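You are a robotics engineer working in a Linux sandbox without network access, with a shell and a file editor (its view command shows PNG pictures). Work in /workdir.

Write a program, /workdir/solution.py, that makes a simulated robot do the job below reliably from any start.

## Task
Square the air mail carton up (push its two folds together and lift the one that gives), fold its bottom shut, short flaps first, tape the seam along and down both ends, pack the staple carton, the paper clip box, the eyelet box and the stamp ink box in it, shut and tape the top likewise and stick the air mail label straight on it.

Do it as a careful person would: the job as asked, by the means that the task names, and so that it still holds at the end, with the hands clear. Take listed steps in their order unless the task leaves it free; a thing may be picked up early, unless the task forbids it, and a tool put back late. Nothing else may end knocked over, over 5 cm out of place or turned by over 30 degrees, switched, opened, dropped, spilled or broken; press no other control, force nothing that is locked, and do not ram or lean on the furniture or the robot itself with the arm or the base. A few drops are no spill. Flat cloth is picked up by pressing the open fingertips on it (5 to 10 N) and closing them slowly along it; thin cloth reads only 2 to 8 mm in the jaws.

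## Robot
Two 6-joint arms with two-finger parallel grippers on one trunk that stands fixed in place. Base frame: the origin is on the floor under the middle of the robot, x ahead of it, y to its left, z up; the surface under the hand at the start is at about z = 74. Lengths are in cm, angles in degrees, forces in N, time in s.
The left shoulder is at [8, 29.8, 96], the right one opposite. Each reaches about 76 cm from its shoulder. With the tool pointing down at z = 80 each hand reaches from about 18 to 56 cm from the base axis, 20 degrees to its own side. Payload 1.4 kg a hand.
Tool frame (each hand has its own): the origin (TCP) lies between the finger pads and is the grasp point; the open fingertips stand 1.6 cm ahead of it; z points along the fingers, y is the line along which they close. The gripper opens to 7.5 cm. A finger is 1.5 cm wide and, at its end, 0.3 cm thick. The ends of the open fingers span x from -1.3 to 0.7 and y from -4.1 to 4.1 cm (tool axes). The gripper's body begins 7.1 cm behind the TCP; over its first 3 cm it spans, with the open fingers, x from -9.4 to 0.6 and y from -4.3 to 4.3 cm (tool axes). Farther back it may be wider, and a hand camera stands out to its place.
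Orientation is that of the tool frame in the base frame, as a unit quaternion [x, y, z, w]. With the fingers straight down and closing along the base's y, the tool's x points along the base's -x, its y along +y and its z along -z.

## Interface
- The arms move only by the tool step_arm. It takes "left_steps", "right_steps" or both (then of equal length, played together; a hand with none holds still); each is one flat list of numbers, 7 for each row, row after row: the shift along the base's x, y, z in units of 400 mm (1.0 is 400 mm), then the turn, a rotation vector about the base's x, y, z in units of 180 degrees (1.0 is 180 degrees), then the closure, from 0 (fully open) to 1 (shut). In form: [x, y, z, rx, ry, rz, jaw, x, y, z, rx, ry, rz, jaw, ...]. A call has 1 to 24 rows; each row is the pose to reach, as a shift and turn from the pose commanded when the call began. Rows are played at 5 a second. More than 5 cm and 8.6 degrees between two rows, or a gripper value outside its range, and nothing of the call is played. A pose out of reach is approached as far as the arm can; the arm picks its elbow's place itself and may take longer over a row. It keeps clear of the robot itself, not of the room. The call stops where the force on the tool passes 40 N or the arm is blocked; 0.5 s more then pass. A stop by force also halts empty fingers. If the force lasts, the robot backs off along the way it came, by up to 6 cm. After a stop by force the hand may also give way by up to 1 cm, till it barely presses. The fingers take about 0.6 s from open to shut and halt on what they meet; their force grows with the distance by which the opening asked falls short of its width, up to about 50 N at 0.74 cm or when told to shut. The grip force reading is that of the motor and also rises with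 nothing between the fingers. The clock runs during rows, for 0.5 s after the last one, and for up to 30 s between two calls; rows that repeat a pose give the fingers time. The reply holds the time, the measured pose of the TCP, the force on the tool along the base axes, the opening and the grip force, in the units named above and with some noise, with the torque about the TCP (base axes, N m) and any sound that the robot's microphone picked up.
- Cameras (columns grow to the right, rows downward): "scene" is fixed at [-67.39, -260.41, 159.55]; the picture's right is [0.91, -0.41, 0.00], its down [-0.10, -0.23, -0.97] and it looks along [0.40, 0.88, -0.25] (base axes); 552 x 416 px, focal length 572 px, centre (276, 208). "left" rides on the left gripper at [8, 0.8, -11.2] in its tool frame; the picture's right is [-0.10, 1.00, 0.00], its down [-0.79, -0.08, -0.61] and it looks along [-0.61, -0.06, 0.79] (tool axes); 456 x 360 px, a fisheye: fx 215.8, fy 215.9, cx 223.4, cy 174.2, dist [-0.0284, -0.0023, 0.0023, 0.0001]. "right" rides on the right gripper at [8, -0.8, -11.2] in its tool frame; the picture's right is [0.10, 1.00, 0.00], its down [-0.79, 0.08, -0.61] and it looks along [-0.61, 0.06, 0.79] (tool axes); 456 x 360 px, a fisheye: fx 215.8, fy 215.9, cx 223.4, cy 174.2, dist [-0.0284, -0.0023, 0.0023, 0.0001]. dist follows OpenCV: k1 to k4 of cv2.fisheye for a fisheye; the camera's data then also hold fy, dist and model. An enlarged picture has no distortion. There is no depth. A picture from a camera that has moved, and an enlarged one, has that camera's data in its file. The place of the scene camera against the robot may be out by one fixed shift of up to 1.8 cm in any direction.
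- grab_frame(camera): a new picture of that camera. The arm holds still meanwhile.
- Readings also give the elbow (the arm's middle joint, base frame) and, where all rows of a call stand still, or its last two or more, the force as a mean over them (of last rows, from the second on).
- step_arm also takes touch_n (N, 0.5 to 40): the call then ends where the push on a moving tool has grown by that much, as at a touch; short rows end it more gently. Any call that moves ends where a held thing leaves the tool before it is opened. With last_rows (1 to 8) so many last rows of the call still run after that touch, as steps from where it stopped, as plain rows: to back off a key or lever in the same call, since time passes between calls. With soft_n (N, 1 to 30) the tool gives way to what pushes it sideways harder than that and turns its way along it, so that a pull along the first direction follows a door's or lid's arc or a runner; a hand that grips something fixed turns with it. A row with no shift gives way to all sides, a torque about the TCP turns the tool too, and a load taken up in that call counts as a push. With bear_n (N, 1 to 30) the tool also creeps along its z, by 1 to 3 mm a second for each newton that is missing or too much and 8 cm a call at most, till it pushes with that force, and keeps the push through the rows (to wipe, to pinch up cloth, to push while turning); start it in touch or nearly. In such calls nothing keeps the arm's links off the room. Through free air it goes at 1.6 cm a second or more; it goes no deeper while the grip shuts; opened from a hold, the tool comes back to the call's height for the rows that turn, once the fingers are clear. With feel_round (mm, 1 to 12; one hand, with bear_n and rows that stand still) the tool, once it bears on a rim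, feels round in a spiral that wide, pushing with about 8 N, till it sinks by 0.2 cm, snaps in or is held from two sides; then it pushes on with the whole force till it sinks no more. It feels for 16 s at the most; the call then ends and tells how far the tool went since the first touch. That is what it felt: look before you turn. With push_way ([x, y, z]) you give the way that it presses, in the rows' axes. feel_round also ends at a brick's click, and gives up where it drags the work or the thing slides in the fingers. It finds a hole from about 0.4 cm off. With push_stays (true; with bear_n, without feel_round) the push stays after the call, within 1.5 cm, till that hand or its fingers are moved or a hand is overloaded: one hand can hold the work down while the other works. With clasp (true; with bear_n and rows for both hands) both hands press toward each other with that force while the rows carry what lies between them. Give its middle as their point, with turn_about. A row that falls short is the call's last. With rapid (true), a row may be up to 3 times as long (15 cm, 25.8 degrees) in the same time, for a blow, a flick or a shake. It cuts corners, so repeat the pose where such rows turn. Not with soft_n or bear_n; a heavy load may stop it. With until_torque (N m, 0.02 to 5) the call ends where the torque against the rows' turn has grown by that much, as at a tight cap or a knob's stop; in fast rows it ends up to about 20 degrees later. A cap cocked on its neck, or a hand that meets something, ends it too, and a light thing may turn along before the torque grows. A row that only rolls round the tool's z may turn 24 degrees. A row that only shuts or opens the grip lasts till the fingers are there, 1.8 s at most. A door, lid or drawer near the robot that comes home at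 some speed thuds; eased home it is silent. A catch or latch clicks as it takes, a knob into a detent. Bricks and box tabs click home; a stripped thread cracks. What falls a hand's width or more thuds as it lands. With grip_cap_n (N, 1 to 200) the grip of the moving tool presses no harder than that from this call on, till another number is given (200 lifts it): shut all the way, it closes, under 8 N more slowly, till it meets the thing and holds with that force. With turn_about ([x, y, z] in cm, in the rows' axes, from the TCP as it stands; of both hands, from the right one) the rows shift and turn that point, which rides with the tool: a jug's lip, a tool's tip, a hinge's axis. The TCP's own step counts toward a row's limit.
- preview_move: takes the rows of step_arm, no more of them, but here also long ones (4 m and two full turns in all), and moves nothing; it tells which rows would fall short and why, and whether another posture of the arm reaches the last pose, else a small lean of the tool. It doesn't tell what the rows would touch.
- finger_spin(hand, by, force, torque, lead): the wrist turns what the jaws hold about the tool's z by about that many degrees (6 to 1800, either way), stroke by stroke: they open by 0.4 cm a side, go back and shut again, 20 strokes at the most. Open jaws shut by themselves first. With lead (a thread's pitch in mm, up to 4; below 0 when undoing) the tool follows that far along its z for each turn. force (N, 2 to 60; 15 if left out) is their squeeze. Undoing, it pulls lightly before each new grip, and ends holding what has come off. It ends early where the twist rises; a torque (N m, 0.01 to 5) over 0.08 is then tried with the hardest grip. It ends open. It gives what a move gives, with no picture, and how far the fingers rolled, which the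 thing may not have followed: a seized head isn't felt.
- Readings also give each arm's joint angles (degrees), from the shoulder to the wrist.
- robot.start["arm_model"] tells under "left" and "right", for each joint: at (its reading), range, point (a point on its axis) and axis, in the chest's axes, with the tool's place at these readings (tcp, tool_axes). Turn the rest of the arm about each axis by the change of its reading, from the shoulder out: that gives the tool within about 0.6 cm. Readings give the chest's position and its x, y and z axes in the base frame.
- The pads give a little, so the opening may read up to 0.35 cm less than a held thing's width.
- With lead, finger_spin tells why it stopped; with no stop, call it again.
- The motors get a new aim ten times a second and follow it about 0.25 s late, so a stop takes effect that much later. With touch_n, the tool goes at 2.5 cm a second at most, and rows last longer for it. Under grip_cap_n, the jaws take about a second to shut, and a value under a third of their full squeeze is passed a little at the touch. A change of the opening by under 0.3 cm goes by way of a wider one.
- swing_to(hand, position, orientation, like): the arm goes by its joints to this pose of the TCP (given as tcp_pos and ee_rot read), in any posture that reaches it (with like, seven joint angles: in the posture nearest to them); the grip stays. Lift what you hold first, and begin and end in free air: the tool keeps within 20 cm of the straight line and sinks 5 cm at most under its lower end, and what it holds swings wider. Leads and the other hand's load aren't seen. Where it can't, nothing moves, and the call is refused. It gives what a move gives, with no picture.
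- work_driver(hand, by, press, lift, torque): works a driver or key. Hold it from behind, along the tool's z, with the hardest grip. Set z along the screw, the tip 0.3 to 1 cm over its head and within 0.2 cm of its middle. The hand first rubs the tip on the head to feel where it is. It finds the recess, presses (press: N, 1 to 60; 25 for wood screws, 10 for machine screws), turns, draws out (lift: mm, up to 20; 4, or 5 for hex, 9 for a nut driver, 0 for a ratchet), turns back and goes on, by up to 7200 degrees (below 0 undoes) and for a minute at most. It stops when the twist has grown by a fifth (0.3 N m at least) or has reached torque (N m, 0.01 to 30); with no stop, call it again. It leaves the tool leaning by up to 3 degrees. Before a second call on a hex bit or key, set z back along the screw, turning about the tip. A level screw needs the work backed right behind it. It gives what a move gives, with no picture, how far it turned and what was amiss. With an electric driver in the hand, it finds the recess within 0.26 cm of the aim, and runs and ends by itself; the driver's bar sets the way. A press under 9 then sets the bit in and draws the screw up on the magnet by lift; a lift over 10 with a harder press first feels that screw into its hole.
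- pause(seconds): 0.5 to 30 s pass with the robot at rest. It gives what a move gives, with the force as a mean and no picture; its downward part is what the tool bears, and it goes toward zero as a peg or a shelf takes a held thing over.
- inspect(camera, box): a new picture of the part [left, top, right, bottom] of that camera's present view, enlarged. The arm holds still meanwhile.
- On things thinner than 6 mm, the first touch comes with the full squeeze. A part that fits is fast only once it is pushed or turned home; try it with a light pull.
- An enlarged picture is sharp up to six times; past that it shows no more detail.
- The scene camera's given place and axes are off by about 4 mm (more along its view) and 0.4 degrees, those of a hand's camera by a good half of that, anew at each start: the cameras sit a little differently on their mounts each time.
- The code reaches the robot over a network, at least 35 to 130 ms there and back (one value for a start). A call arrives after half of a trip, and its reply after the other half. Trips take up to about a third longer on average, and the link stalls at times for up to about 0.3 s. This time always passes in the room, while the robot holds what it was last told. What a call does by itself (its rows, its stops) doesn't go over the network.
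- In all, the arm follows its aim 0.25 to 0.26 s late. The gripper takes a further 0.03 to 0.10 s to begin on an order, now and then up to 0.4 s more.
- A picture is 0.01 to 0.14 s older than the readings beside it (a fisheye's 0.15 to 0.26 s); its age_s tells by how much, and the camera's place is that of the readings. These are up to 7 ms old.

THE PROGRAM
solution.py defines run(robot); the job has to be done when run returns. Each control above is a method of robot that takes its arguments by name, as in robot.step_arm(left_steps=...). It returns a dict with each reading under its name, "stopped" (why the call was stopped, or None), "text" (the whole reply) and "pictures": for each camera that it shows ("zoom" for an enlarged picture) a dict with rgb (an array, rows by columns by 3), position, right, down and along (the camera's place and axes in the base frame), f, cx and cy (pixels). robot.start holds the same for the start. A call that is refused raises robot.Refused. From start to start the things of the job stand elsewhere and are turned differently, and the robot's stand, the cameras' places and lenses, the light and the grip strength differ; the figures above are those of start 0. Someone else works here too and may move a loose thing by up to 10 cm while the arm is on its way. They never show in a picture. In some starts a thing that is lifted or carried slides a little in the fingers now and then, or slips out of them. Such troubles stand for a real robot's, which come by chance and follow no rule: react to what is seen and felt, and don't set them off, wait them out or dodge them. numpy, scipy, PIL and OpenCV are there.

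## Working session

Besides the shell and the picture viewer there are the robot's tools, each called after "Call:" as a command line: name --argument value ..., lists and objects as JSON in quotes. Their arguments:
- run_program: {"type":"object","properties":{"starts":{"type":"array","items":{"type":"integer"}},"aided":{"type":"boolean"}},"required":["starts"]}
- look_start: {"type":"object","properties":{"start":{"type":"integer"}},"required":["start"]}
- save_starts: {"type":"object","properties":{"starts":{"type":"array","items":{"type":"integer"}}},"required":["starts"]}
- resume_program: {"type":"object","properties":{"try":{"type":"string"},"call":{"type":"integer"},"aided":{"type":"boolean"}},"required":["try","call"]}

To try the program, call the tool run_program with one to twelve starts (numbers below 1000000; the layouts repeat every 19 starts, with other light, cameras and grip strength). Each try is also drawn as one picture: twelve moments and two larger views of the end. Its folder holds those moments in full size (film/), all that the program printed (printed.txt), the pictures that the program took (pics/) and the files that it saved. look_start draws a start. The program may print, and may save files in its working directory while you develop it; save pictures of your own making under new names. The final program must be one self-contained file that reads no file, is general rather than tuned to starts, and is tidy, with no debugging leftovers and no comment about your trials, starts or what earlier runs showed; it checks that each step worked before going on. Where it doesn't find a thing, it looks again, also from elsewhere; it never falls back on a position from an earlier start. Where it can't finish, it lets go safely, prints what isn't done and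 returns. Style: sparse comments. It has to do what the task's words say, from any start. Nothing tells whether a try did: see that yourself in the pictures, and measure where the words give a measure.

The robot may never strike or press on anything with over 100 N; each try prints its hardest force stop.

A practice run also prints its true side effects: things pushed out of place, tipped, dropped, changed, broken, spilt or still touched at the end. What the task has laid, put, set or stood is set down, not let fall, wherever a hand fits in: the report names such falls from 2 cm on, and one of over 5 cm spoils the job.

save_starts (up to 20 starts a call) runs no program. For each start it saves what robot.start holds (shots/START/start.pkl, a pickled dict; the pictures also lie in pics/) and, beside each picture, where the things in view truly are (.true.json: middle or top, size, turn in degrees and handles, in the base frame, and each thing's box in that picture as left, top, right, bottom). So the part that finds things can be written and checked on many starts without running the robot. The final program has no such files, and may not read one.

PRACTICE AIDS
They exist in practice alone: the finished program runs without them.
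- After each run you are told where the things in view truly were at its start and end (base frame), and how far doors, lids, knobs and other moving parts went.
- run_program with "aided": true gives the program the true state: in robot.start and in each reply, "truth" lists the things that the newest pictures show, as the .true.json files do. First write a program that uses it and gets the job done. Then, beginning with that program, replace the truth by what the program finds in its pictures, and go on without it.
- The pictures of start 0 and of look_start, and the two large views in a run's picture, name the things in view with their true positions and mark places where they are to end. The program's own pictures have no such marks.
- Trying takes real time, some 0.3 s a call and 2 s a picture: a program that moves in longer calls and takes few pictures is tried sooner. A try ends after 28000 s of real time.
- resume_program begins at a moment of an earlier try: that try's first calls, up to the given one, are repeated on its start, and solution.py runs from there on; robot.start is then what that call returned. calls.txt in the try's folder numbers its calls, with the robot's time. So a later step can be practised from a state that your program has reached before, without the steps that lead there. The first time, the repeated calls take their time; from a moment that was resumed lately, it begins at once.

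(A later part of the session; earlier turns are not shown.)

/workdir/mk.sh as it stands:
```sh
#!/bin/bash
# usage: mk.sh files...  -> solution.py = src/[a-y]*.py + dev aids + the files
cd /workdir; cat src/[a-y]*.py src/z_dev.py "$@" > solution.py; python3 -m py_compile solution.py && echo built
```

View /workdir/pics/m.png

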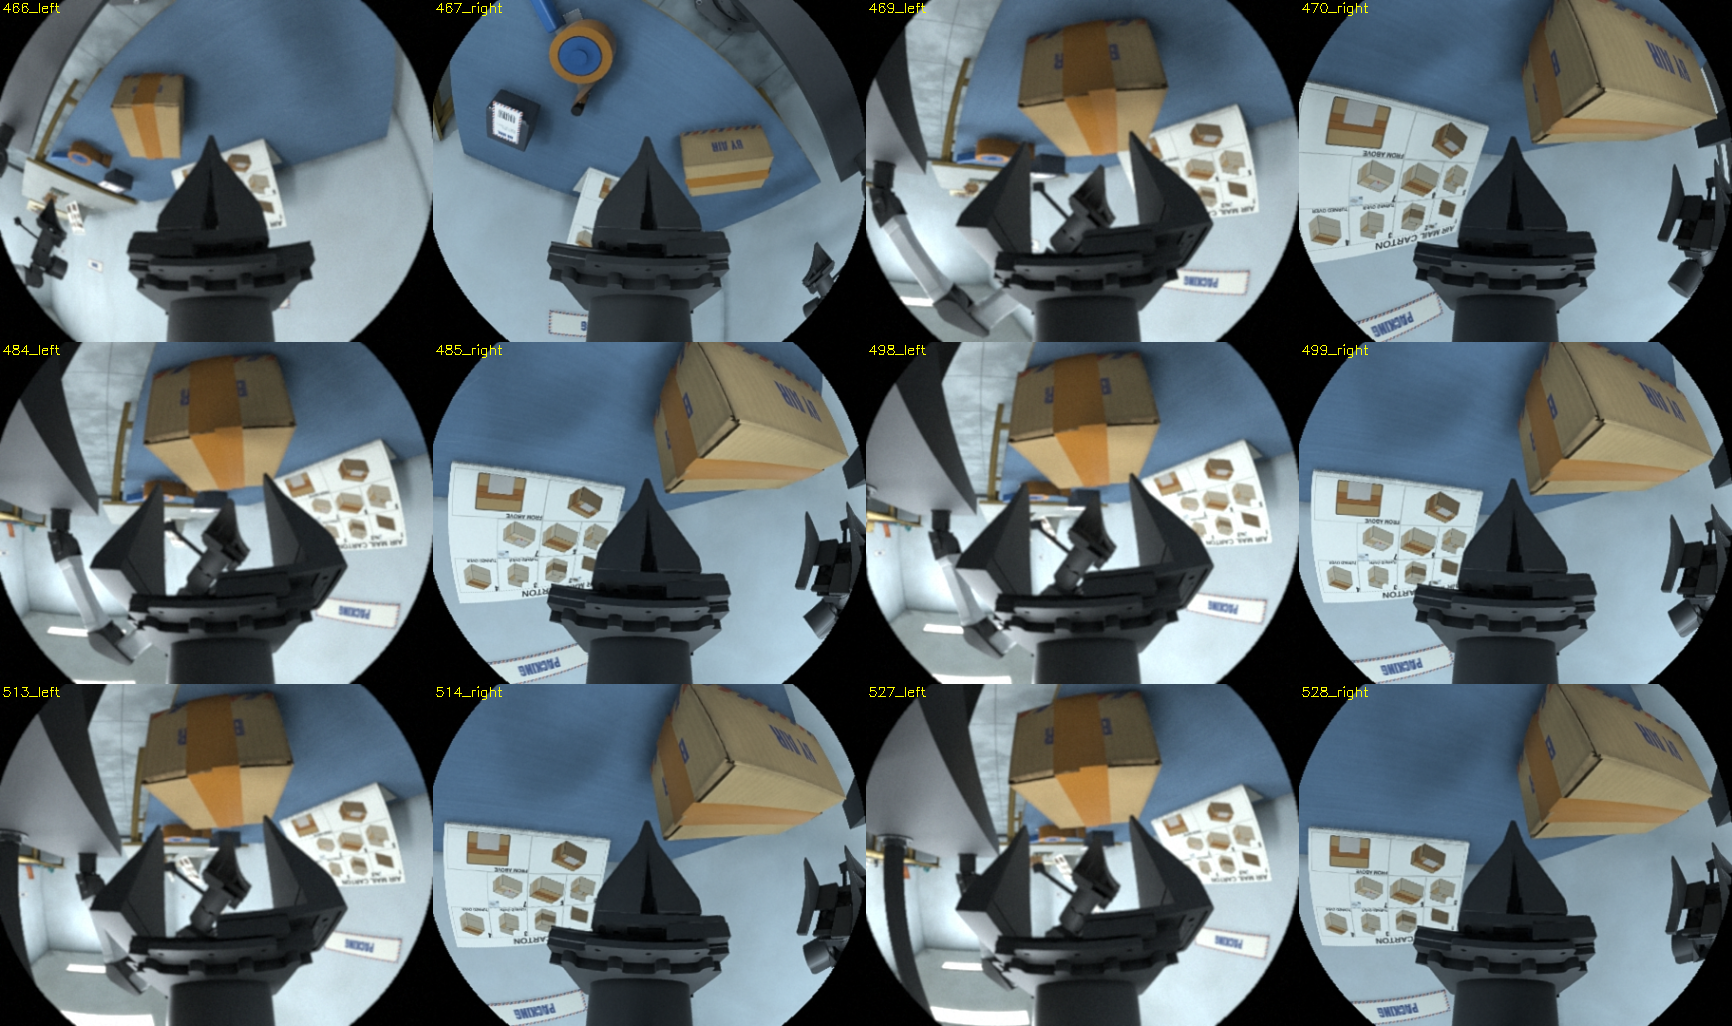

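```bash
cd /workdir && cat dev/r1.py; ./mk.sh dev/r1.py
```

```text
def run(robot): dev_run(robot)
built
```

Call:
run_program --starts '[117,119,120,115]' --aided true

```text
start 117: the program ran to its end; ended at 914 s after 498 calls; force stops 0; side effects: none; picture: runs/053_start117/film.png
truly, at the start (base frame, cm): staple carton middle [55.9, 44.6, 75.5], turned -71.0 degrees; air mail carton inside top [51.3, 5.8, 81.3], turned -138.0 degrees; paper clip box middle [34.8, 41.2, 75.2], turned -31.0 degrees; eyelet box middle [31.6, 26.9, 75.4], turned 94.0 degrees; stamp ink box middle [63.4, 28.2, 75.7], turned -180.0 degrees; air mail label middle [58.5, -50.0, 81.5], turned -90.0 degrees; air mail carton right bottom flap middle [35.7, -3.0, 74.4], turned to -0.0 degrees (shut 90.0, open 0.0); air mail carton right wall middle [41.2, -9.2, 74.4], turned to 2.0 degrees (shut 90.0, open 0.0); air mail carton back bottom flap middle [38.1, -0.4, 75.1], turned to 0.0 degrees (shut 90.0, open 0.0); air mail carton back wall middle [43.8, -6.9, 75.1], turned to 178.0 degrees (shut 90.0, open 0.0); air mail carton right top flap middle [46.7, -15.3, 74.4], turned to -0.0 degrees (shut 90.0, open 0.0); air mail carton back top flap middle [49.6, -13.3, 75.1], turned to 0.0 degrees (shut 90.0, open 0.0); air mail carton front bottom flap middle [48.5, 8.9, 74.2], turned to 0.0 degrees (shut 90.0, open 0.0); blue tape gun middle [44.9, -36.6, 76.9], turned 10.0 degrees; air mail carton left bottom flap middle [51.4, 10.9, 74.8], turned to 0.0 degrees (shut 90.0, open 0.0); air mail carton left wall middle [56.9, 4.8, 74.8], turned to 2.0 degrees (shut 90.0, open 0.0)
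truly, at the end (base frame, cm): air mail carton middle [50.3, 0.7, 79.2], turned -102.0 degrees; air mail label middle [45.3, 1.3, 84.5], turned -13.0 degrees; blue tape gun middle [45.9, -37.0, 76.9], turned 9.0 degrees; air mail carton left top flap middle [44.9, 8.8, 83.7], turned to 93.3 degrees (shut 90.0, open 0.0); air mail carton left wall middle [45.4, 12.3, 79.2], turned to 87.3 degrees (shut 90.0, open 0.0); air mail carton right wall middle [41.0, -8.6, 79.2], turned to 87.3 degrees (shut 90.0, open 0.0); air mail carton right top flap middle [41.6, -5.1, 83.8], turned to 92.6 degrees (shut 90.0, open 0.0); air mail carton back top flap middle [39.6, 2.3, 84.3], turned to 90.0 degrees (shut 90.0, open 0.0); air mail carton back wall middle [36.2, 3.0, 79.2], turned to 92.7 degrees (shut 90.0, open 0.0); air mail carton front top flap middle [46.8, 1.4, 84.3], turned to 90.4 degrees (shut 90.0, open 0.0); label feeder middle [61.1, -50.0, 77.7], turned -90.0 degrees; air mail carton back bottom flap middle [39.6, 2.3, 74.2], turned to 90.0 degrees (shut 90.0, open 0.0)
truly, parts that move: air mail carton right bottom flap turns from 90 (shut) to 0 (open) degrees: -0 at the start, -0 to 151.1 on the way, 89.7 at the end; air mail carton right wall turns from 90 (shut) to 0 (open) degrees: 2 at the start, 2 to 135 on the way, 87.3 at the end; air mail carton back bottom flap turns from 90 (shut) to 0 (open) degrees: 0 at the start, 0 to 90.4 on the way, 90 at the end; air mail carton back wall turns from 90 (shut) to 0 (open) degrees: 178 at the start, 45 to 178 on the way, 92.7 at the end; air mail carton right top flap turns from 90 (shut) to 0 (open) degrees: -0 at the start, -2.3 to 153.2 on the way, 92.6 at the end; air mail carton back top flap turns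 from 90 (shut) to 0 (open) degrees: 0 at the start, -7.8 to 90.4 on the way, 90 at the end; air mail carton front bottom flap turns from 90 (shut) to 0 (open) degrees: 0 at the start, 0 to 90.4 on the way, 90 at the end; air mail carton left bottom flap turns from 90 (shut) to 0 (open) degrees: 0 at the start, 0 to 152.2 on the way, 89.7 at the end

start 119: the program ran to its end; ended at 183 s after 122 calls; force stops 0; side effects: none; picture: runs/053_start119/film.png
truly, at the start (base frame, cm): air mail carton middle [35.2, 8.9, 74.2], turned -31.0 degrees; staple carton middle [46.1, 36.9, 75.5], turned 96.0 degrees; air mail carton inside top [32.9, 5.1, 81.3], turned -31.0 degrees; paper clip box middle [24.1, 38.2, 75.2], turned -6.0 degrees; eyelet box middle [47.2, 23.6, 75.4], turned 83.0 degrees; stamp ink box middle [37.8, 45.5, 75.7], turned -73.0 degrees; air mail label middle [57.9, -26.3, 81.5], turned -107.0 degrees; air mail carton left bottom flap middle [27.9, 3.7, 74.8], turned to 0.0 degrees (shut 90.0, open 0.0); air mail carton front bottom flap middle [30.7, 1.5, 74.2], turned to 0.0 degrees (shut 90.0, open 0.0); air mail carton left wall middle [32.2, 10.7, 74.8], turned to 2.0 degrees (shut 90.0, open 0.0); air mail carton back bottom flap middle [42.6, -5.8, 75.1], turned to 0.0 degrees (shut 90.0, open 0.0); air mail carton left top flap middle [36.5, 17.7, 74.8], turned to 0.0 degrees (shut 90.0, open 0.0); blue tape gun middle [35.0, -21.8, 76.9], turned 26.0 degrees; air mail carton back wall middle [47.1, 1.6, 75.1], turned to 178.0 degrees (shut 90.0, open 0.0); air mail carton front top flap middle [39.7, 16.2, 74.2], turned to 0.0 degrees (shut 90.0, open 0.0); air mail carton back top flap middle [51.6,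 8.9, 75.1], turned to 0.0 degrees (shut 90.0, open 0.0)
truly, at the end (base frame, cm): air mail carton middle [43.0, 1.6, 74.2], turned -87.0 degrees; staple carton middle [46.1, 36.9, 75.5], turned 96.0 degrees; air mail carton inside top [38.6, 1.4, 81.3], turned -87.0 degrees; paper clip box middle [31.6, 54.8, 75.2], turned 45.0 degrees; eyelet box middle [35.3, 34.7, 75.4], turned 9.0 degrees; stamp ink box middle [37.8, 45.5, 75.7], turned -73.0 degrees; air mail label middle [57.9, -26.3, 81.5], turned -107.0 degrees; air mail carton back bottom flap middle [35.2, -12.8, 75.0], turned to 0.4 degrees (shut 90.0, open 0.0); blue tape gun middle [34.3, -40.7, 76.9], turned 43.0 degrees; air mail carton left bottom flap middle [34.6, 4.7, 74.8], turned to 0.0 degrees (shut 90.0, open 0.0); air mail carton back wall middle [43.8, -12.3, 75.1], turned to 178.0 degrees (shut 90.0, open 0.0); air mail carton front bottom flap middle [34.4, 1.2, 74.2], turned to 0.1 degrees (shut 90.0, open 0.0); air mail carton left wall middle [42.8, 5.1, 74.8], turned to 2.0 degrees (shut 90.0, open 0.0); air mail carton back top flap middle [52.4, -11.9, 75.1], turned to 0.0 degrees (shut 90.0, open 0.0); air mail carton left top flap middle [51.1, 5.6, 74.8], turned to 0.2 degrees (shut 90.0, open 0.0); air mail carton front top flap middle [51.7, 2.1, 74.2], turned to 0.1 degrees (shut 90.0, open 0.0)
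truly, parts that move: air mail carton left bottom flap turns from 90 (shut) to 0 (open) degrees: 0 at the start, 0 to 0 on the way, 0 at the end; air mail carton front bottom flap turns from 90 (shut) to 0 (open) degrees: 0 at the start, 0 to 0.1 on the way, 0.1 at the end; air mail carton left wall turns from 90 (shut) to 0 (open) degrees: 2 at the start, 2 to 2 on the way, 2 at the end; air mail carton back bottom flap turns from 90 (shut) to 0 (open) degrees: 0 at the start, 0 to 0.6 on the way, 0.4 at the end; air mail carton left top flap turns from 90 (shut) to 0 (open) degrees: 0 at the start, 0 to 0.4 on the way, 0.2 at the end; air mail carton back wall turns from 90 (shut) to 0 (open) degrees: 178 at the start, 178 to 178 on the way, 178 at the end; air mail carton front top flap turns from 90 (shut) to 0 (open) degrees: 0 at the start, 0 to 0.1 on the way, 0.1 at the end; air mail carton back top flap turns from 90 (shut) to 0 (open) degrees: 0 at the start, 0 to 0 on the way, 0 at the end

start 120: the program ran to its end; ended at 918 s after 495 calls; force stops 0; side effects: none; picture: runs/053_start120/film.png
truly, at the start (base frame, cm): air mail carton middle [32.2, 3.7, 74.2], turned -94.0 degrees; staple carton middle [33.9, 25.0, 75.5], turned 38.0 degrees; air mail carton inside top [27.7, 4.1, 81.3], turned -94.0 degrees; paper clip box middle [60.2, 35.9, 75.2], turned -121.0 degrees; eyelet box middle [28.7, 34.5, 75.4], turned 102.0 degrees; stamp ink box middle [46.0, 52.0, 75.7], turned -17.0 degrees; air mail label middle [57.0, -41.1, 81.5], turned -102.0 degrees; air mail carton back bottom flap middle [22.5, -9.6, 75.1], turned to 0.0 degrees (shut 90.0, open 0.0); air mail carton back wall middle [31.1, -10.2, 75.1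], turned to 178.0 degrees (shut 90.0, open 0.0); air mail carton front bottom flap middle [23.6, 4.4, 74.2], turned to 0.0 degrees (shut 90.0, open 0.0); air mail carton back top flap middle [39.8, -10.9, 75.1], turned to 0.0 degrees (shut 90.0, open 0.0); air mail carton left bottom flap middle [24.2, 7.8, 74.8], turned to 0.0 degrees (shut 90.0, open 0.0); air mail carton left wall middle [32.4, 7.2, 74.8], turned to 2.0 degrees (shut 90.0, open 0.0); air mail carton front top flap middle [40.8, 3.1, 74.2], turned to 0.0 degrees (shut 90.0, open 0.0); air mail carton left top flap middle [40.7, 6.6, 74.8], turned to 0.0 degrees (shut 90.0, open 0.0); blue tape gun middle [34.1, -30.4, 76.9], turned 15.0 degrees
truly, at the end (base frame, cm): air mail carton middle [43.2, 1.8, 79.2], turned -92.0 degrees; air mail label middle [38.7, 1.8, 84.5], turned -3.0 degrees; blue tape gun middle [35.4, -30.7, 76.9], turned 15.0 degrees; air mail carton left wall middle [36.4, 12.5, 79.2], turned to 87.4 degrees (shut 90.0, open 0.0); air mail carton left top flap middle [36.5, 8.9, 83.8], turned to 91.9 degrees (shut 90.0, open 0.0); air mail carton right wall middle [35.6, -8.9, 79.2], turned to 87.4 degrees (shut 90.0, open 0.0); air mail carton right top flap middle [35.6, -5.3, 83.8], turned to 92.0 degrees (shut 90.0, open 0.0); air mail carton back top flap middle [32.4, 1.7, 84.3], turned to 90.0 degrees (shut 90.0, open 0.0); label feeder middle [59.5, -41.7, 77.7], turned -102.0 degrees; air mail carton front top flap middle [39.6, 2.0, 84.3], turned to 90.3 degrees (shut 90.0, open 0.0); air mail carton back wall middle [28.8, 1.8, 79.2], turned to 92.6 degrees (shut 90.0, open 0.0)
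truly, parts that move: air mail carton back bottom flap turns from 90 (shut) to 0 (open) degrees: 0 at the start, 0 to 90.4 on the way, 90 at the end; air mail carton back wall turns from 90 (shut) to 0 (open) degrees: 178 at the start, 45 to 178 on the way, 92.6 at the end; air mail carton front bottom flap turns from 90 (shut) to 0 (open) degrees: 0 at the start, 0 to 90.4 on the way, 90 at the end; air mail carton back top flap turns from 90 (shut) to 0 (open) degrees: 0 at the start, -10.6 to 90.4 on the way, 90 at the end; air mail carton left bottom flap turns from 90 (shut) to 0 (open) degrees: 0 at the start, 0 to 151.2 on the way, 89.7 at the end; air mail carton left wall turns from 90 (shut) to 0 (open) degrees: 2 at the start, 2 to 135 on the way, 87.4 at the end; air mail carton front top flap turns from 90 (shut) to 0 (open) degrees: 0 at the start, -15.2 to 90.4 on the way, 90.3 at the end; air mail carton left top flap turns from 90 (shut) to 0 (open) degrees: 0 at the start, 0 to 152.7 on the way, 91.9 at the end

start 115: the program ran to its end; ended at 845 s after 443 calls; force stops 0; side effects: none; picture: runs/053_start115/film.png
truly, at the start (base frame, cm): air mail carton middle [25.1, 15.2, 74.2], turned -92.0 degrees; staple carton middle [22.6, 43.0, 75.5], turned -120.0 degrees; air mail carton inside top [20.6, 15.3, 81.3], turned -92.0 degrees; paper clip box middle [33.1, 40.1, 75.2], turned 62.0 degrees; eyelet box middle [50.4, 22.4, 75.4], turned -125.0 degrees; stamp ink box middle [46.8, 35.6, 75.7], turned -136.0 degrees; air mail label middle [43.5, -40.0, 81.5], turned -90.0 degrees; air mail carton back wall middle [24.7, 1.2, 75.1], turned to 178.0 degrees (shut 90.0, open 0.0); air mail carton back top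 flap middle [33.3, 0.9, 75.1], turned to 0.0 degrees (shut 90.0, open 0.0); air mail carton back bottom flap middle [16.0, 1.4, 75.1], turned to 0.0 degrees (shut 90.0, open 0.0); air mail carton front top flap middle [33.7, 14.9, 74.2], turned to 0.0 degrees (shut 90.0, open 0.0); air mail carton left wall middle [25.2, 18.7, 74.8], turned to 2.0 degrees (shut 90.0, open 0.0); air mail carton left top flap middle [33.4, 18.4, 74.8], turned to 0.0 degrees (shut 90.0, open 0.0); air mail carton front bottom flap middle [16.5, 15.4, 74.2], turned to 0.0 degrees (shut 90.0, open 0.0); air mail carton left bottom flap middle [17.0, 18.9, 74.8], turned to 0.0 degrees (shut 90.0, open 0.0); blue tape gun middle [29.9, -26.6, 76.9], turned 10.0 degrees
truly, at the end (base frame, cm): air mail carton middle [49.8, -0.7, 79.2], turned -112.0 degrees; air mail label middle [45.0, 0.2, 84.5], turned -23.0 degrees; blue tape gun middle [29.8, -26.7, 76.9], turned 10.0 degrees; label feeder middle [46.1, -40.0, 77.7], turned -90.0 degrees; air mail carton left top flap middle [45.9, 8.2, 83.8], turned to 92.1 degrees (shut 90.0, open 0.0); air mail carton right wall middle [39.0, -8.2, 79.2], turned to 87.5 degrees (shut 90.0, open 0.0); air mail carton left wall middle [47.1, 11.6, 79.2], turned to 87.5 degrees (shut 90.0, open 0.0); air mail carton right top flap middle [40.2, -4.8, 83.9], turned to 91.0 degrees (shut 90.0, open 0.0); air mail carton back top flap middle [39.6, 2.8, 84.3], turned to 90.0 degrees (shut 90.0, open 0.0); air mail carton back wall middle [36.3, 4.2, 79.2], turned to 92.5 degrees (shut 90.0, open 0.0); air mail carton front top flap middle [46.5, 0.6, 84.3], turned to 90.4 degrees (shut 90.0, open 0.0)
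truly, parts that move: air mail carton back wall turns from 90 (shut) to 0 (open) degrees: 178 at the start, 45 to 178 on the way, 92.5 at the end; air mail carton back top flap turns from 90 (shut) to 0 (open) degrees: 0 at the start, -11.5 to 90.4 on the way, 90 at the end; air mail carton back bottom flap turns from 90 (shut) to 0 (open) degrees: 0 at the start, 0 to 90.4 on the way, 90 at the end; air mail carton front top flap turns from 90 (shut) to 0 (open) degrees: 0 at the start, -8.1 to 90.4 on the way, 90.4 at the end; air mail carton left wall turns from 90 (shut) to 0 (open) degrees: 2 at the start, 2 to 135 on the way, 87.5 at the end; air mail carton left top flap turns from 90 (shut) to 0 (open) degrees: 0 at the start, -0.6 to 152.8 on the way, 92.1 at the end; air mail carton front bottom flap turns from 90 (shut) to 0 (open) degrees: 0 at the start, 0 to 90.4 on the way, 90 at the end; air mail carton left bottom flap turns from 90 (shut) to 0 (open) degrees: 0 at the start, 0 to 153.6 on the way, 89.7 at the end
```

```bash
cd /workdir; tail -45 runs/053_start119/log.txt | cut -c1-260
```

```text
[66] set_down:8 | l (34.9 35.0 75.1) e(-0.1 0.1 0.0) F(0 -0 0) w3.9  
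[67] let_go:3 | l (34.8 35.0 75.0) e(-0.2 0.0 -0.1) F(0 -1 3) w3.9  
[68] let_go:4 | l (34.8 35.0 75.0) e(-0.2 -0.0 -0.1) F(-0 -0 1) w6.8  
[69] set_down:11 | l (34.9 35.1 82.3) e(-0.1 0.1 0.2) F(0 -0 -1) w6.8  
[70] SEE eyelet box (34.7 35.0 74.0) hd 10  0.86/38 ERR(-0.6 0.3 0.0)(-0.0 0.0 0.8)
CHECKPOINT 2 call 70 t=105 cpu=9
==== 2 square the carton up
[71] ~slide_flat:21 | l (37.1 15.1 80.7) e(-0.1 0.1 -0.0) F(1 0 -0) w0.0 | r (44.7 -4.5 80.8) e(-0.1 0.1 0.1) F(-3 0 -0) w0.0  
[73] SEE carton (35.0 8.8 81.4) hd 148  0.97/222 shape(2 0 0 0 0 0 0 0 0) ERR(-0.1 -0.1 -0.0)(0.1 0.1 -0.2)(0 0 0 0 0 0 0 0 0)
[74] slide_flat:24 | l (37.1 15.0 75.4) e(-0.2 0.0 0.7) F(-2 2 13) w0.0 | r (44.7 -4.6 75.4) e(-0.0 0.0 0.7) F(1 -1 8) w0.0  
[75] slide_flat:25 | l (47.4 12.2 75.6) e(1.6 -0.1 0.9) r(-1 -4 0) F(-2 1 5) w0.0 | r (39.1 -7.0 75.5) e(0.9 0.3 0.7) F(3 -1 7) w0.0  
[76] slide_flat:27 | l (45.8 12.6 81.6) e(0.1 0.3 -0.1) F(-2 0 0) w0.0 | r (38.3 -7.6 81.6) e(0.0 -0.3 -0.1) F(0 0 -1) w0.0  
[78] SEE carton (41.4 8.8 81.4) hd 105  0.97/258 shape(2 0 0 0 0 0 0 0 0) ERR(-0.2 0.1 -0.0)(0.0 0.1 0.1)(0 0 0 -0 0 0 -0 0 0)
[79] ~slide_flat:21 | l (41.7 12.5 80.5) e(-0.1 0.1 -0.2) F(2 -1 -1) w0.0 | r (44.4 -8.5 80.7) e(-0.2 -0.1 -0.0) F(-3 -1 -1) w0.0  
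[81] SEE carton (41.4 8.6 81.4) hd 105  0.98/236 shape(2 0 0 0 0 0 0 0 0) ERR(-0.1 -0.1 -0.0)(0.0 0.1 -0.2)(0 0 0 -0 0 0 -0 0 0)
[82] slide_flat:24 | l (41.7 12.3 75.4) e(-0.2 0.0 0.7) F(-0 1 10) w0.0 | r (44.4 -8.7 75.4) e(-0.2 -0.1 0.7) F(-1 -1 10) w0.0  
[83] slide_flat:25 | l (44.8 12.7 75.5) e(1.4 -0.2 0.8) r(-1 -3 0) F(-4 2 6) w0.0 | r (41.6 -8.0 75.5) e(0.9 -0.1 0.8) F(4 -1 8) w0.0  
[84] slide_flat:27 | l (43.3 12.9 81.6) e(-0.0 0.0 -0.1) F(1 0 -2) w0.0 | r (40.9 -8.2 81.6) e(0.2 -0.3 -0.1) F(-1 0 -0) w0.0  
[86] SEE carton (43.2 9.0 81.4) hd 90  0.98/306 shape(2 0 0 0 0 0 0 0 0) ERR(-0.4 -0.0 0.0)(0.1 0.1 0.2)(0 -0 0 -0 0 -0 -0 0 0)
[87] ~slide_flat:21 | l (43.3 12.3 81.1) e(0.1 -0.1 0.4) F(-1 1 0) w0.0 | r (43.2 -8.6 80.7) e(-0.1 -0.1 -0.0) F(-2 -1 -0) w0.0  
[89] SEE carton (43.3 8.9 81.4) hd 90  0.99/299 shape(2 0 0 0 0 0 0 0 0) ERR(-0.3 -0.1 0.0)(0.1 0.1 0.0)(0 -0 0 -0 0 -0 -0 0 0)
[90] slide_flat:24 | l (43.1 12.4 75.4) e(-0.2 0.0 0.7) F(-0 0 10) w0.0 | r (43.2 -8.8 75.4) e(-0.2 -0.1 0.7) F(0 -1 8) w0.0  
[91] slide_flat:25 | l (43.1 12.5 75.5) e(1.0 -0.5 0.8) r(-1 -3 -0) F(1 0 7) w0.0 | r (43.0 -8.6 75.5) e(1.0 -0.5 0.8) F(1 -4 11) w0.0  
[92] slide_flat:27 | l (41.9 12.8 81.7) e(-0.1 -0.2 -0.0) F(0 0 -1) w0.0 | r (42.1 -8.0 81.4) e(0.1 -0.0 -0.3) F(-1 0 -1) w0.0  
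[94] SEE carton (43.1 9.0 81.4) hd 91  0.99/303 shape(2 0 0 0 0 0 0 0 0) ERR(-0.4 -0.0 0.0)(0.1 0.1 0.1)(0 -0 0 -0 0 -0 -0 0 0)
[95] ~open_flat:3 | l (43.0 21.4 82.0) e(0.0 0.0 0.0) F(-2 -1 0) w0.0 | r (43.3 -17.4 81.9) e(-0.0 -0.0 -0.1) F(-2 0 1) w0.6  
[97] SEE carton (43.3 8.9 81.4) hd 90  0.83/167 shape(2 0 0 0 0 0 0 0 0) ERR(-0.2 -0.2 -0.0)(-0.0 0.1 0.1)(0 -0 0 -0 0 -0 -0 0 0)
[98] open_flat:16 | l (43.2 21.4 76.1) e(0.1 0.1 0.1) F(-1 -0 1) w0.0 | r (43.4 -17.6 77.4) e(-0.1 -0.1 1.4) F(-4 0 9) w0.7  
[99] open_flat:17 | l (43.2 21.5 74.4) e(-0.0 0.3 0.2) F(-2 -0 5) w0.0 | r (43.4 -17.6 77.3) e(-0.1 -0.1 3.1) F(-11 -1 18) w0.7  
[100] open_flat:19 | l (43.4 18.5 74.6) e(0.2 -0.3 0.2) F(0 -0 1) w0.0 | r (43.1 -14.8 77.4) e(-0.4 0.4 0.1) F(1 -0 -0) w0.6  
[101] open_flat:20 | l (42.8 16.6 75.0) e(-0.4 -1.9 0.4) r(-3 0 -1) F(0 0 1) w0.0 | r (42.9 -12.7 77.7) e(-0.6 2.0 0.3) r(3 0 1) F(1 0 0) w0.6  
[102] open_flat:21 | l (42.5 14.7 74.6) e(-0.7 -1.9 -0.4) r(-3 0 -2) F(0 2 2) w0.0 | r (42.4 -9.4 78.8) e(-1.0 3.2 1.0) r(7 1 2) F(2 -0 -1) w0.6  
[103] open_flat:36 | l (42.3 12.4 74.6) e(-0.9 -2.3 -0.0) r(-3 0 -2) F(-0 2 3) w0.0 | r (42.2 -2.5 87.5) e(-1.1 4.2 0.9) r(8 0 4) F(1 -0 -1) w0.6  
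[104] open_flat:45 | l (42.4 12.8 74.4) e(-0.8 -1.9 -0.2) r(-3 1 -2) F(0 -2 2) w0.0 | r (42.6 -13.0 84.6) e(-1.0 2.9 0.3) r(5 2 2) F(-2 1 1) w2.0  
[105] open_flat:46 | l (42.5 13.0 74.4) e(-0.7 -1.7 -0.1) F(1 -1 2) w0.0 | r (42.9 -6.1 85.1) e(-0.6 0.0 -3.1) r(-4 1 1) F(-1 -1 -0) w2.0  
[106] open_flat:48 | l (43.6 27.7 84.4) e(0.5 -0.0 -0.0) F(2 0 -0) w0.0  
[107] open_flat:49 | r (42.2 2.9 80.0) e(-1.3 -1.0 -4.0) r(-6 2 0) F(-2 -2 0) w2.0  
[109] open_flat:51 | r (43.6 -9.7 87.5) e(-0.1 0.0 -0.3) F(2 1 1) w2.0  
[110] open_flat:52 | r (43.5 -12.4 90.6) e(-0.1 -0.1 -0.2) F(-0 0 -1) w2.0  
[111] ~spy_seek:3 | l (29.7 31.8 99.5) e(0.1 0.1 -0.0) F(0 0 -0) w0.0 | r (29.6 -31.8 99.5) e(-0.0 -0.1 -0.0) F(1 0 1) w0.0  
[114] ~spy_seek:3 | l (28.4 36.0 100.3) e(-0.1 0.0 -0.1) F(-1 0 -2) w0.0 | r (28.4 -35.9 100.3) e(-0.1 0.1 -0.2) F(-0 1 -1) w0.0  
[117] ~spy_seek:3 | l (39.0 34.0 105.5) e(0.1 0.0 -0.2) F(-2 -0 -2) w0.0 | r (38.7 -33.9 105.5) e(-0.3 0.1 -0.2) F(-2 0 -1) w0.0  
[120] ~spy_seek:3 | l (27.7 21.3 103.7) e(0.0 -0.1 -0.0) F(2 0 1) w0.0 | r (27.5 -21.3 103.7) e(-0.1 0.1 0.1) F(-0 0 -1) w0.0  
SEEK FAILED carton 0.36/259 0.35/251 0.09/64 0.47/307 0.36/259 0.38/257 0.22/69 0.35/251
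FAILED Failed('the carton is not to be seen')
```

```bash
cd /workdir && cat src/a_core.py
```

```text
"""Erect, tape, pack, shut and label an air mail carton with two arms."""
import contextlib
import copy
import functools
import itertools

import cv2
import numpy as np
from scipy.linalg import block_diag
from scipy.spatial.distance import cdist
from scipy.spatial.transform import Rotation

X, Y, Z = np.eye(3)
HANDS = ("left", "right")
SIDE = {"left": 1.0, "right": -1.0}
OTHER = {"left": "right", "right": "left"}
TABLE = 74.0


class Failed(Exception):
    """A step that did not work and cannot be mended."""


def vec(*a):
    return np.array(a, float)


def unit(v):
    v = np.asarray(v, float)
    return v / np.linalg.norm(v)


def rot(axis, degrees):
    return cv2.Rodrigues(unit(axis) * np.radians(degrees))[0]


def turn(rotation_vector):
    return cv2.Rodrigues(np.radians(rotation_vector))[0]


def rotvec(R):
    return Rotation.from_matrix(R).as_rotvec(degrees=True)


def wrap(angle, period=360.0):
    return (angle + period / 2) % period - period / 2


def heading(v):
    return np.degrees(np.arctan2(v[1], v[0]))


def flat(degrees):
    return vec(np.cos(np.radians(degrees)), np.sin(np.radians(degrees)), 0)


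def frame(z, x):
    """Axes with z as given and x as near as possible to the given one."""
    z = unit(z)
    x = unit(x - z * np.dot(x, z))
    return np.column_stack([x, np.cross(z, x), z])


def down(yaw=0.0, lean=0.0):
    """Fingers down with the camera behind them; a lean lifts the tips toward the yaw."""
    return rot(Z, yaw) @ rot(Y, -lean) @ frame(-Z, -X)


class Pose:
    """A rigid placement: position p and axes R."""

    def __init__(self, p=(0, 0, 0), R=np.eye(3)):
        self.p, self.R = np.array(p, float), np.array(R, float)

    def __matmul__(self, other):
        if isinstance(other, Pose):
            return Pose(self.p + self.R @ other.p, self.R @ other.R)
        return self.p + np.asarray(other, float) @ self.R.T

    def inv(self):
        return Pose(-self.R.T @ self.p, self.R.T)

    def shifted(self, d):
        return Pose(self.p + d, self.R)

    def turned(self, axis, degrees, about=None):
        Q = rot(axis, degrees)
        about = self.p if about is None else np.asarray(about, float)
        return Pose(about + Q @ (self.p - about), Q @ self.R)

    def toward(self, other, t):
        return Pose(self.p + t * (other.p - self.p), turn(t * rotvec(other.R @ self.R.T)) @ self.R)

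    def gap(self, other):
        return np.linalg.norm(other.p - self.p), np.linalg.norm(rotvec(other.R @ self.R.T))

    def near(self, other, distance, angle):
        return max(np.divide(self.gap(other), (distance, angle))) < 1


# ---------------------------------------------------------------- arm model

UPPER, FORE, FORE_BEND = 26.4, np.hypot(24.5, 6.0), np.degrees(np.arctan2(6.0, 24.5))
STIFFNESS = vec(80, 80, 80, 10, 10, 10)
FRICTION = vec(0.27, 0.52, 0.52, 0.4, 0.43, 0.37)
TIP = vec(-0.2, 0, 1.6)
OPEN = 7.5
LIMITS = np.array([[-148, 148], [-88, 118], [22, 175], [-88, 88], [2, 178], [-118, 118]], float)


def joints(hand, pose):
    """The six joint angles for a tool pose, and the arm's spare length."""
    x, _, z = pose.R.T
    wrist = pose.p - 16.63 * z - 4.4 * x - vec(6, 30 * SIDE[hand], 96)
    q1 = heading(wrist)
    out, side = flat(q1), flat(q1 + 90)
    pitch = np.degrees(np.arctan2(-z[2], z @ out))
    swing = np.degrees(np.arcsin(np.clip(z @ side, -1, 1)))
    r = wrist @ out - 2 - 7.4 * np.cos(np.radians(pitch))
    h = wrist[2] + 7.4 * np.sin(np.radians(pitch))
    d = np.hypot(r, h)
    bend = np.degrees(np.arccos(np.clip((d * d - UPPER ** 2 - FORE ** 2) / (2 * UPPER * FORE), -1, 1)))
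    q2 = np.degrees(np.arctan2(r, h) - np.arctan2(FORE * np.sin(np.radians(bend)),
                                                  UPPER + FORE * np.cos(np.radians(bend))))
    q3 = bend + FORE_BEND
    q4 = wrap(pitch - (q2 + q3 - 90))
    rest = rot(Z, q1) @ rot(Y, pitch) @ rot(Z, swing) @ frame(X, -Z)
    roll = heading(rest.T @ x)
    return vec(q1, q2, q3, q4, 90 + swing, roll), UPPER + FORE - d


def chain(hand, q):
    """The tool pose at these joint angles, with each joint's place and axis."""
    base, plane = vec(6, 30 * SIDE[hand], 96), rot(Z, q[0])
    shoulder = base + 2 * plane[:, 0]
    elbow = shoulder + UPPER * (plane @ rot(Y, q[1]))[:, 2]
    knuckle = elbow + FORE * (plane @ rot(Y, q[1] + q[2] - FORE_BEND))[:, 2]
    link = plane @ rot(Y, q[1] + q[2] + q[3] - 90)
    wrist = knuckle + 7.4 * link[:, 0]
    R = link @ rot(Z, q[4] - 90) @ frame(X, -Z) @ rot(Z, q[5])
    places = np.array([base, shoulder, elbow, knuckle, wrist, wrist])
    axes = np.array([Z, plane[:, 1], plane[:, 1], plane[:, 1], link[:, 2], R[:, 2]])
    return Pose(wrist + 16.63 * R[:, 2] + 4.4 * R[:, 0], R), places, axes


def tip(point, R):
    """The tool pose that has the fingertips at the point."""
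    return Pose(point - R @ TIP, R)


def margin(hand, pose):
    """How many degrees the pose keeps from the nearest joint stop or from full stretch."""
    q, spare = joints(hand, pose)
    room = np.minimum(q - LIMITS[:, 0], LIMITS[:, 1] - q)
    room[4] -= 8
    return min(room.min(), 8 * spare)


def twist(place, axis, about):
    """The shift and turn of a point for one degree round an axis through a place."""
    return np.r_[np.radians(np.cross(axis, about - place)), axis]


class Flaws:
    """How far an arm truly is from its readings: joint offsets, its base's shift and tilt, its camera's seat."""

    SPREAD = vec(0.6, 1.0, 0.8, 2.4, 0.9, 2.4, 0.45, 0.5, 0.4, 0.3, 0.5, 0.2, 0.2, 0.25, 0.3, 0.3, 0.3)

    def __init__(self, hand, values=np.zeros(17)):
        self.hand, self.values = hand, values
        self.foot = vec(6, 30 * SIDE[hand], 96)
        usual, places, axes = chain(hand, joints(hand, Pose((38, 22 * SIDE[hand], 84), down()))[0])
        turns = [(p, a) for p, a in zip(places, axes)] + [(self.foot, X), (self.foot, Y)]
        self.made_up = np.array([twist(p, a, usual.p)[:3] for p, a in turns])
        tilt = vec(*values[9:11] + (-0.25 * SIDE[hand], -0.9), 0)
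        shift = values[6:9] + (0, 0.4 * SIDE[hand], 0.15) - np.r_[values[:6], tilt[:2]] @ self.made_up
        self.base = Pose(self.foot + shift, turn(tilt)) @ Pose(-self.foot)
        self.seat = Pose(values[11:14], turn(values[14:]))

    def offsets(self, q):
        pose, places, axes = chain(self.hand, q)
        weight = np.einsum("ij,ij->i", axes, np.cross(pose @ (-3.5, 0, -11) - places, -0.1 * Z))
        return self.values[:6] + weight * (0, 0, 0, 0.45, 1.0, 1.0) + (0, 0.7, 0, 0, 0, 0)

    def true(self, read):
        q = joints(self.hand, read)[0]
        return self.base @ chain(self.hand, q + self.offsets(q))[0]

    def levers(self, tool, camera):
        """How each of the values shifts and turns the camera."""
        _, places, axes = chain(self.hand, joints(self.hand, tool)[0])
        turns = [(p, a) for p, a in zip(places, axes)] + [(self.foot, X), (self.foot, Y)]
        turns = np.array([twist(p, a, camera.p) for p, a in turns]) - np.pad(self.made_up, ((0, 0), (0, 3)))
        return np.vstack([turns[:6], np.eye(3, 6), turns[6:], np.kron(np.eye(2), camera.R.T)]).T

    def command(self, pose, forces, trail):
        """The command under which the soft arm stands at the pose and exerts these (force, tool point) pairs.

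        The trail is dragged behind the joints, to tell which way friction acts. At a joint's stop the first
        pair's point keeps its place and the orientation gives way."""
        pose, point = self.base.inv() @ pose, forces[0][1]
        q = joints(self.hand, pose)[0]
        reached, places, axes = chain(self.hand, q)
        torques = sum(np.einsum("ij,ij->i", axes, np.cross((pose @ at - places) / 100, force)) for force, at in forces)
        q = q - self.offsets(q) + np.degrees(torques / STIFFNESS)
        trail[:] = np.clip(trail, q - 0.5, q + 0.5)
        q = q + 2 * FRICTION * (q - trail)
        goal = chain(self.hand, q)[0] @ point + pose @ point - reached @ point
        for _ in range(10):
            q = np.clip(q, *LIMITS.T)
            reached, places, axes = chain(self.hand, q)
            miss = goal - reached @ point
            if np.linalg.norm(miss) < 0.02:
                break
            levers = np.cross(axes, reached @ point - places) * ((q > LIMITS[:, 0]) & (q < LIMITS[:, 1]))[:, None]
            q = q + np.degrees(levers @ np.linalg.solve(levers.T @ levers + 9 * np.eye(3), miss))
        return reached


def bridge(before, row, stride):
    """The row of commands, led up to by as many rows as strides of this length need."""
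    parts = max(int(max(np.divide(before[h].gap(row[h]), (stride, 8.5)))) + 1 for h in row)
    return [{h: before[h].toward(row[h], (k + 1) / parts) for h in row} for k in range(parts)]


class Arms:
    """Moves both arms. A waypoint is a pose, or a pose and the force that the hand is to exert there."""

    def __init__(self, robot):
        self.robot = robot
        self.last = robot.start
        self.flaws = {h: Flaws(h) for h in HANDS}
        self.want = {h: self.pose(h) for h in HANDS}
        self.told = {h: self.read(h) for h in HANDS}
        self.trail = {h: joints(h, self.read(h))[0] for h in HANDS}
        self.push = {h: np.zeros(3) for h in HANDS}
        self.point = {h: TIP for h in HANDS}
        self.load = {h: (np.zeros(3), TIP) for h in HANDS}
        self.opening = {h: OPEN for h in HANDS}
        self.lost = set()

    def read(self, hand):
        return Pose(self.last[hand + "_tcp_pos"], Rotation.from_quat(self.last[hand + "_ee_rot"]).as_matrix())

    def pose(self, hand):
        return self.flaws[hand].true(self.read(hand))

    def tip(self, hand):
        return self.pose(hand) @ TIP

    def force(self, hand):
        return np.array(self.last.get(hand + "_mean force", self.last[hand + "_force"]))

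    def width(self, hand):
        return self.last[hand + "_gripper_width"]

    def wait(self, seconds=0.5):
        self.last = self.robot.pause(seconds=seconds)

    def move(self, left=None, right=None, speed=20.0, spin=40.0, opening=None, hold=0, **options):
        """Go through one waypoint or a list of them a hand; returns why that was cut short, or None."""
        paths = {h: p if isinstance(p, list) else [p] for h, p in zip(HANDS, (left, right)) if p is not None}
        legs = max(len(p) for p in paths.values())
        for h, p in paths.items():
            p = [w if isinstance(w, tuple) else (w, np.zeros(3)) for w in p]
            paths[h] = [(self.want[h], self.push[h])] + p + p[-1:] * (legs - len(p))
            asked = opening.get(h) if isinstance(opening, dict) else opening
            self.opening[h] = self.opening[h] if asked is None else asked

        def lasts(a, b):
            far, angle = a[0].gap(b[0])
            return max(far / speed, angle / spin, np.linalg.norm(b[1] - a[1]) / (3 * speed), 1e-6)

        ends = np.cumsum([0] + [max(lasts(p[i], p[i + 1]) for p in paths.values()) for i in range(legs)])
        marks = [0.0]
        for end in ends[1:]:
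            if end - marks[-1] > 0.12 or end == ends[-1]:
                marks += list(np.linspace(marks[-1], end, max(int(np.ceil((end - marks[-1]) * 5 - 1e-6)), 1) + 1)[1:])
        rows = []
        for t in marks[1:] + marks[-1:] * hold:
            i = int(np.clip(np.searchsorted(ends, t - 1e-9) - 1, 0, legs - 1))
            share = min((t - ends[i]) / (ends[i + 1] - ends[i]), 1.0)
            row = {}
            for h, p in paths.items():
                push = p[i][1] + share * (p[i + 1][1] - p[i][1])
                row[h] = self.flaws[h].command(p[i][0].toward(p[i + 1][0], share),
                                               [(push, self.point[h]), self.load[h]], self.trail[h])
            rows += bridge(rows[-1] if rows else self.told, row, 4.9)
        for h, p in paths.items():
            self.want[h], self.push[h] = p[-1]
        return self._play(rows, options)

    def _play(self, rows, options):
        while rows:
            size = -(-len(rows) // -(-len(rows) // 24))
            part, rows = {h: [row[h] for row in rows[:size]] for h in rows[0]}, rows[size:]
            steps = {h + "_steps": [float(v) for pose in poses for v in
                                    (*(pose.p - self.told[h].p) / 40, *rotvec(pose.R @ self.told[h].R.T) / 180,
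                                     1 - self.opening[h] / OPEN)] for h, poses in part.items()}
            self.last = self.robot.step_arm(**steps, **options)
            self.told.update({h: poses[-1] for h, poses in part.items()})
            short = any(key.startswith(h + " hand out of reach") for h in part for key in self.last)
            why = self.last["stopped"] or ("out of reach" if short else None)
            if why:
                self.wait(0.7)
                self.lost.update(part)
                self.told.update({h: self.flaws[h].command(self.pose(h), [self.load[h]], self.trail[h]) for h in part})
                # An arm that merely sags under its load may be taken for blocked at a call's end.
                sagged = "blocked" in why and any(f"row {size} ({h}" in why and self.load[h][0].any() for h in part)
                if not (sagged and rows):
                    for h in part:
                        self.want[h], self.push[h] = self.pose(h), np.zeros(3)
                    return None if sagged else why
                rows[:1] = bridge(self.told, rows[0], 1.5)
        return None

    def regain(self, hand):
        """After a stop the robot's aim is only roughly known; the tool's miss in free air tells the rest."""
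        self.wait(0.7)
        pose, want, told = self.pose(hand), self.want[hand], self.told[hand]
        self.told[hand] = Pose(told.p + pose.p - want.p, pose.R @ want.R.T @ told.R)
        self.lost.remove(hand)
        self.go(hand, want, speed=8, hold=1)

    def go(self, hand, path, **options):
        return self.move(**{hand: path}, **options)

    def shift(self, hand, by, **options):
        return self.go(hand, self.want[hand].shifted(by), **options)

    def grip(self, hand, opening, **options):
        self.go(hand, (self.want[hand], self.push[hand]), opening=opening, **options)
        return self.width(hand)
```

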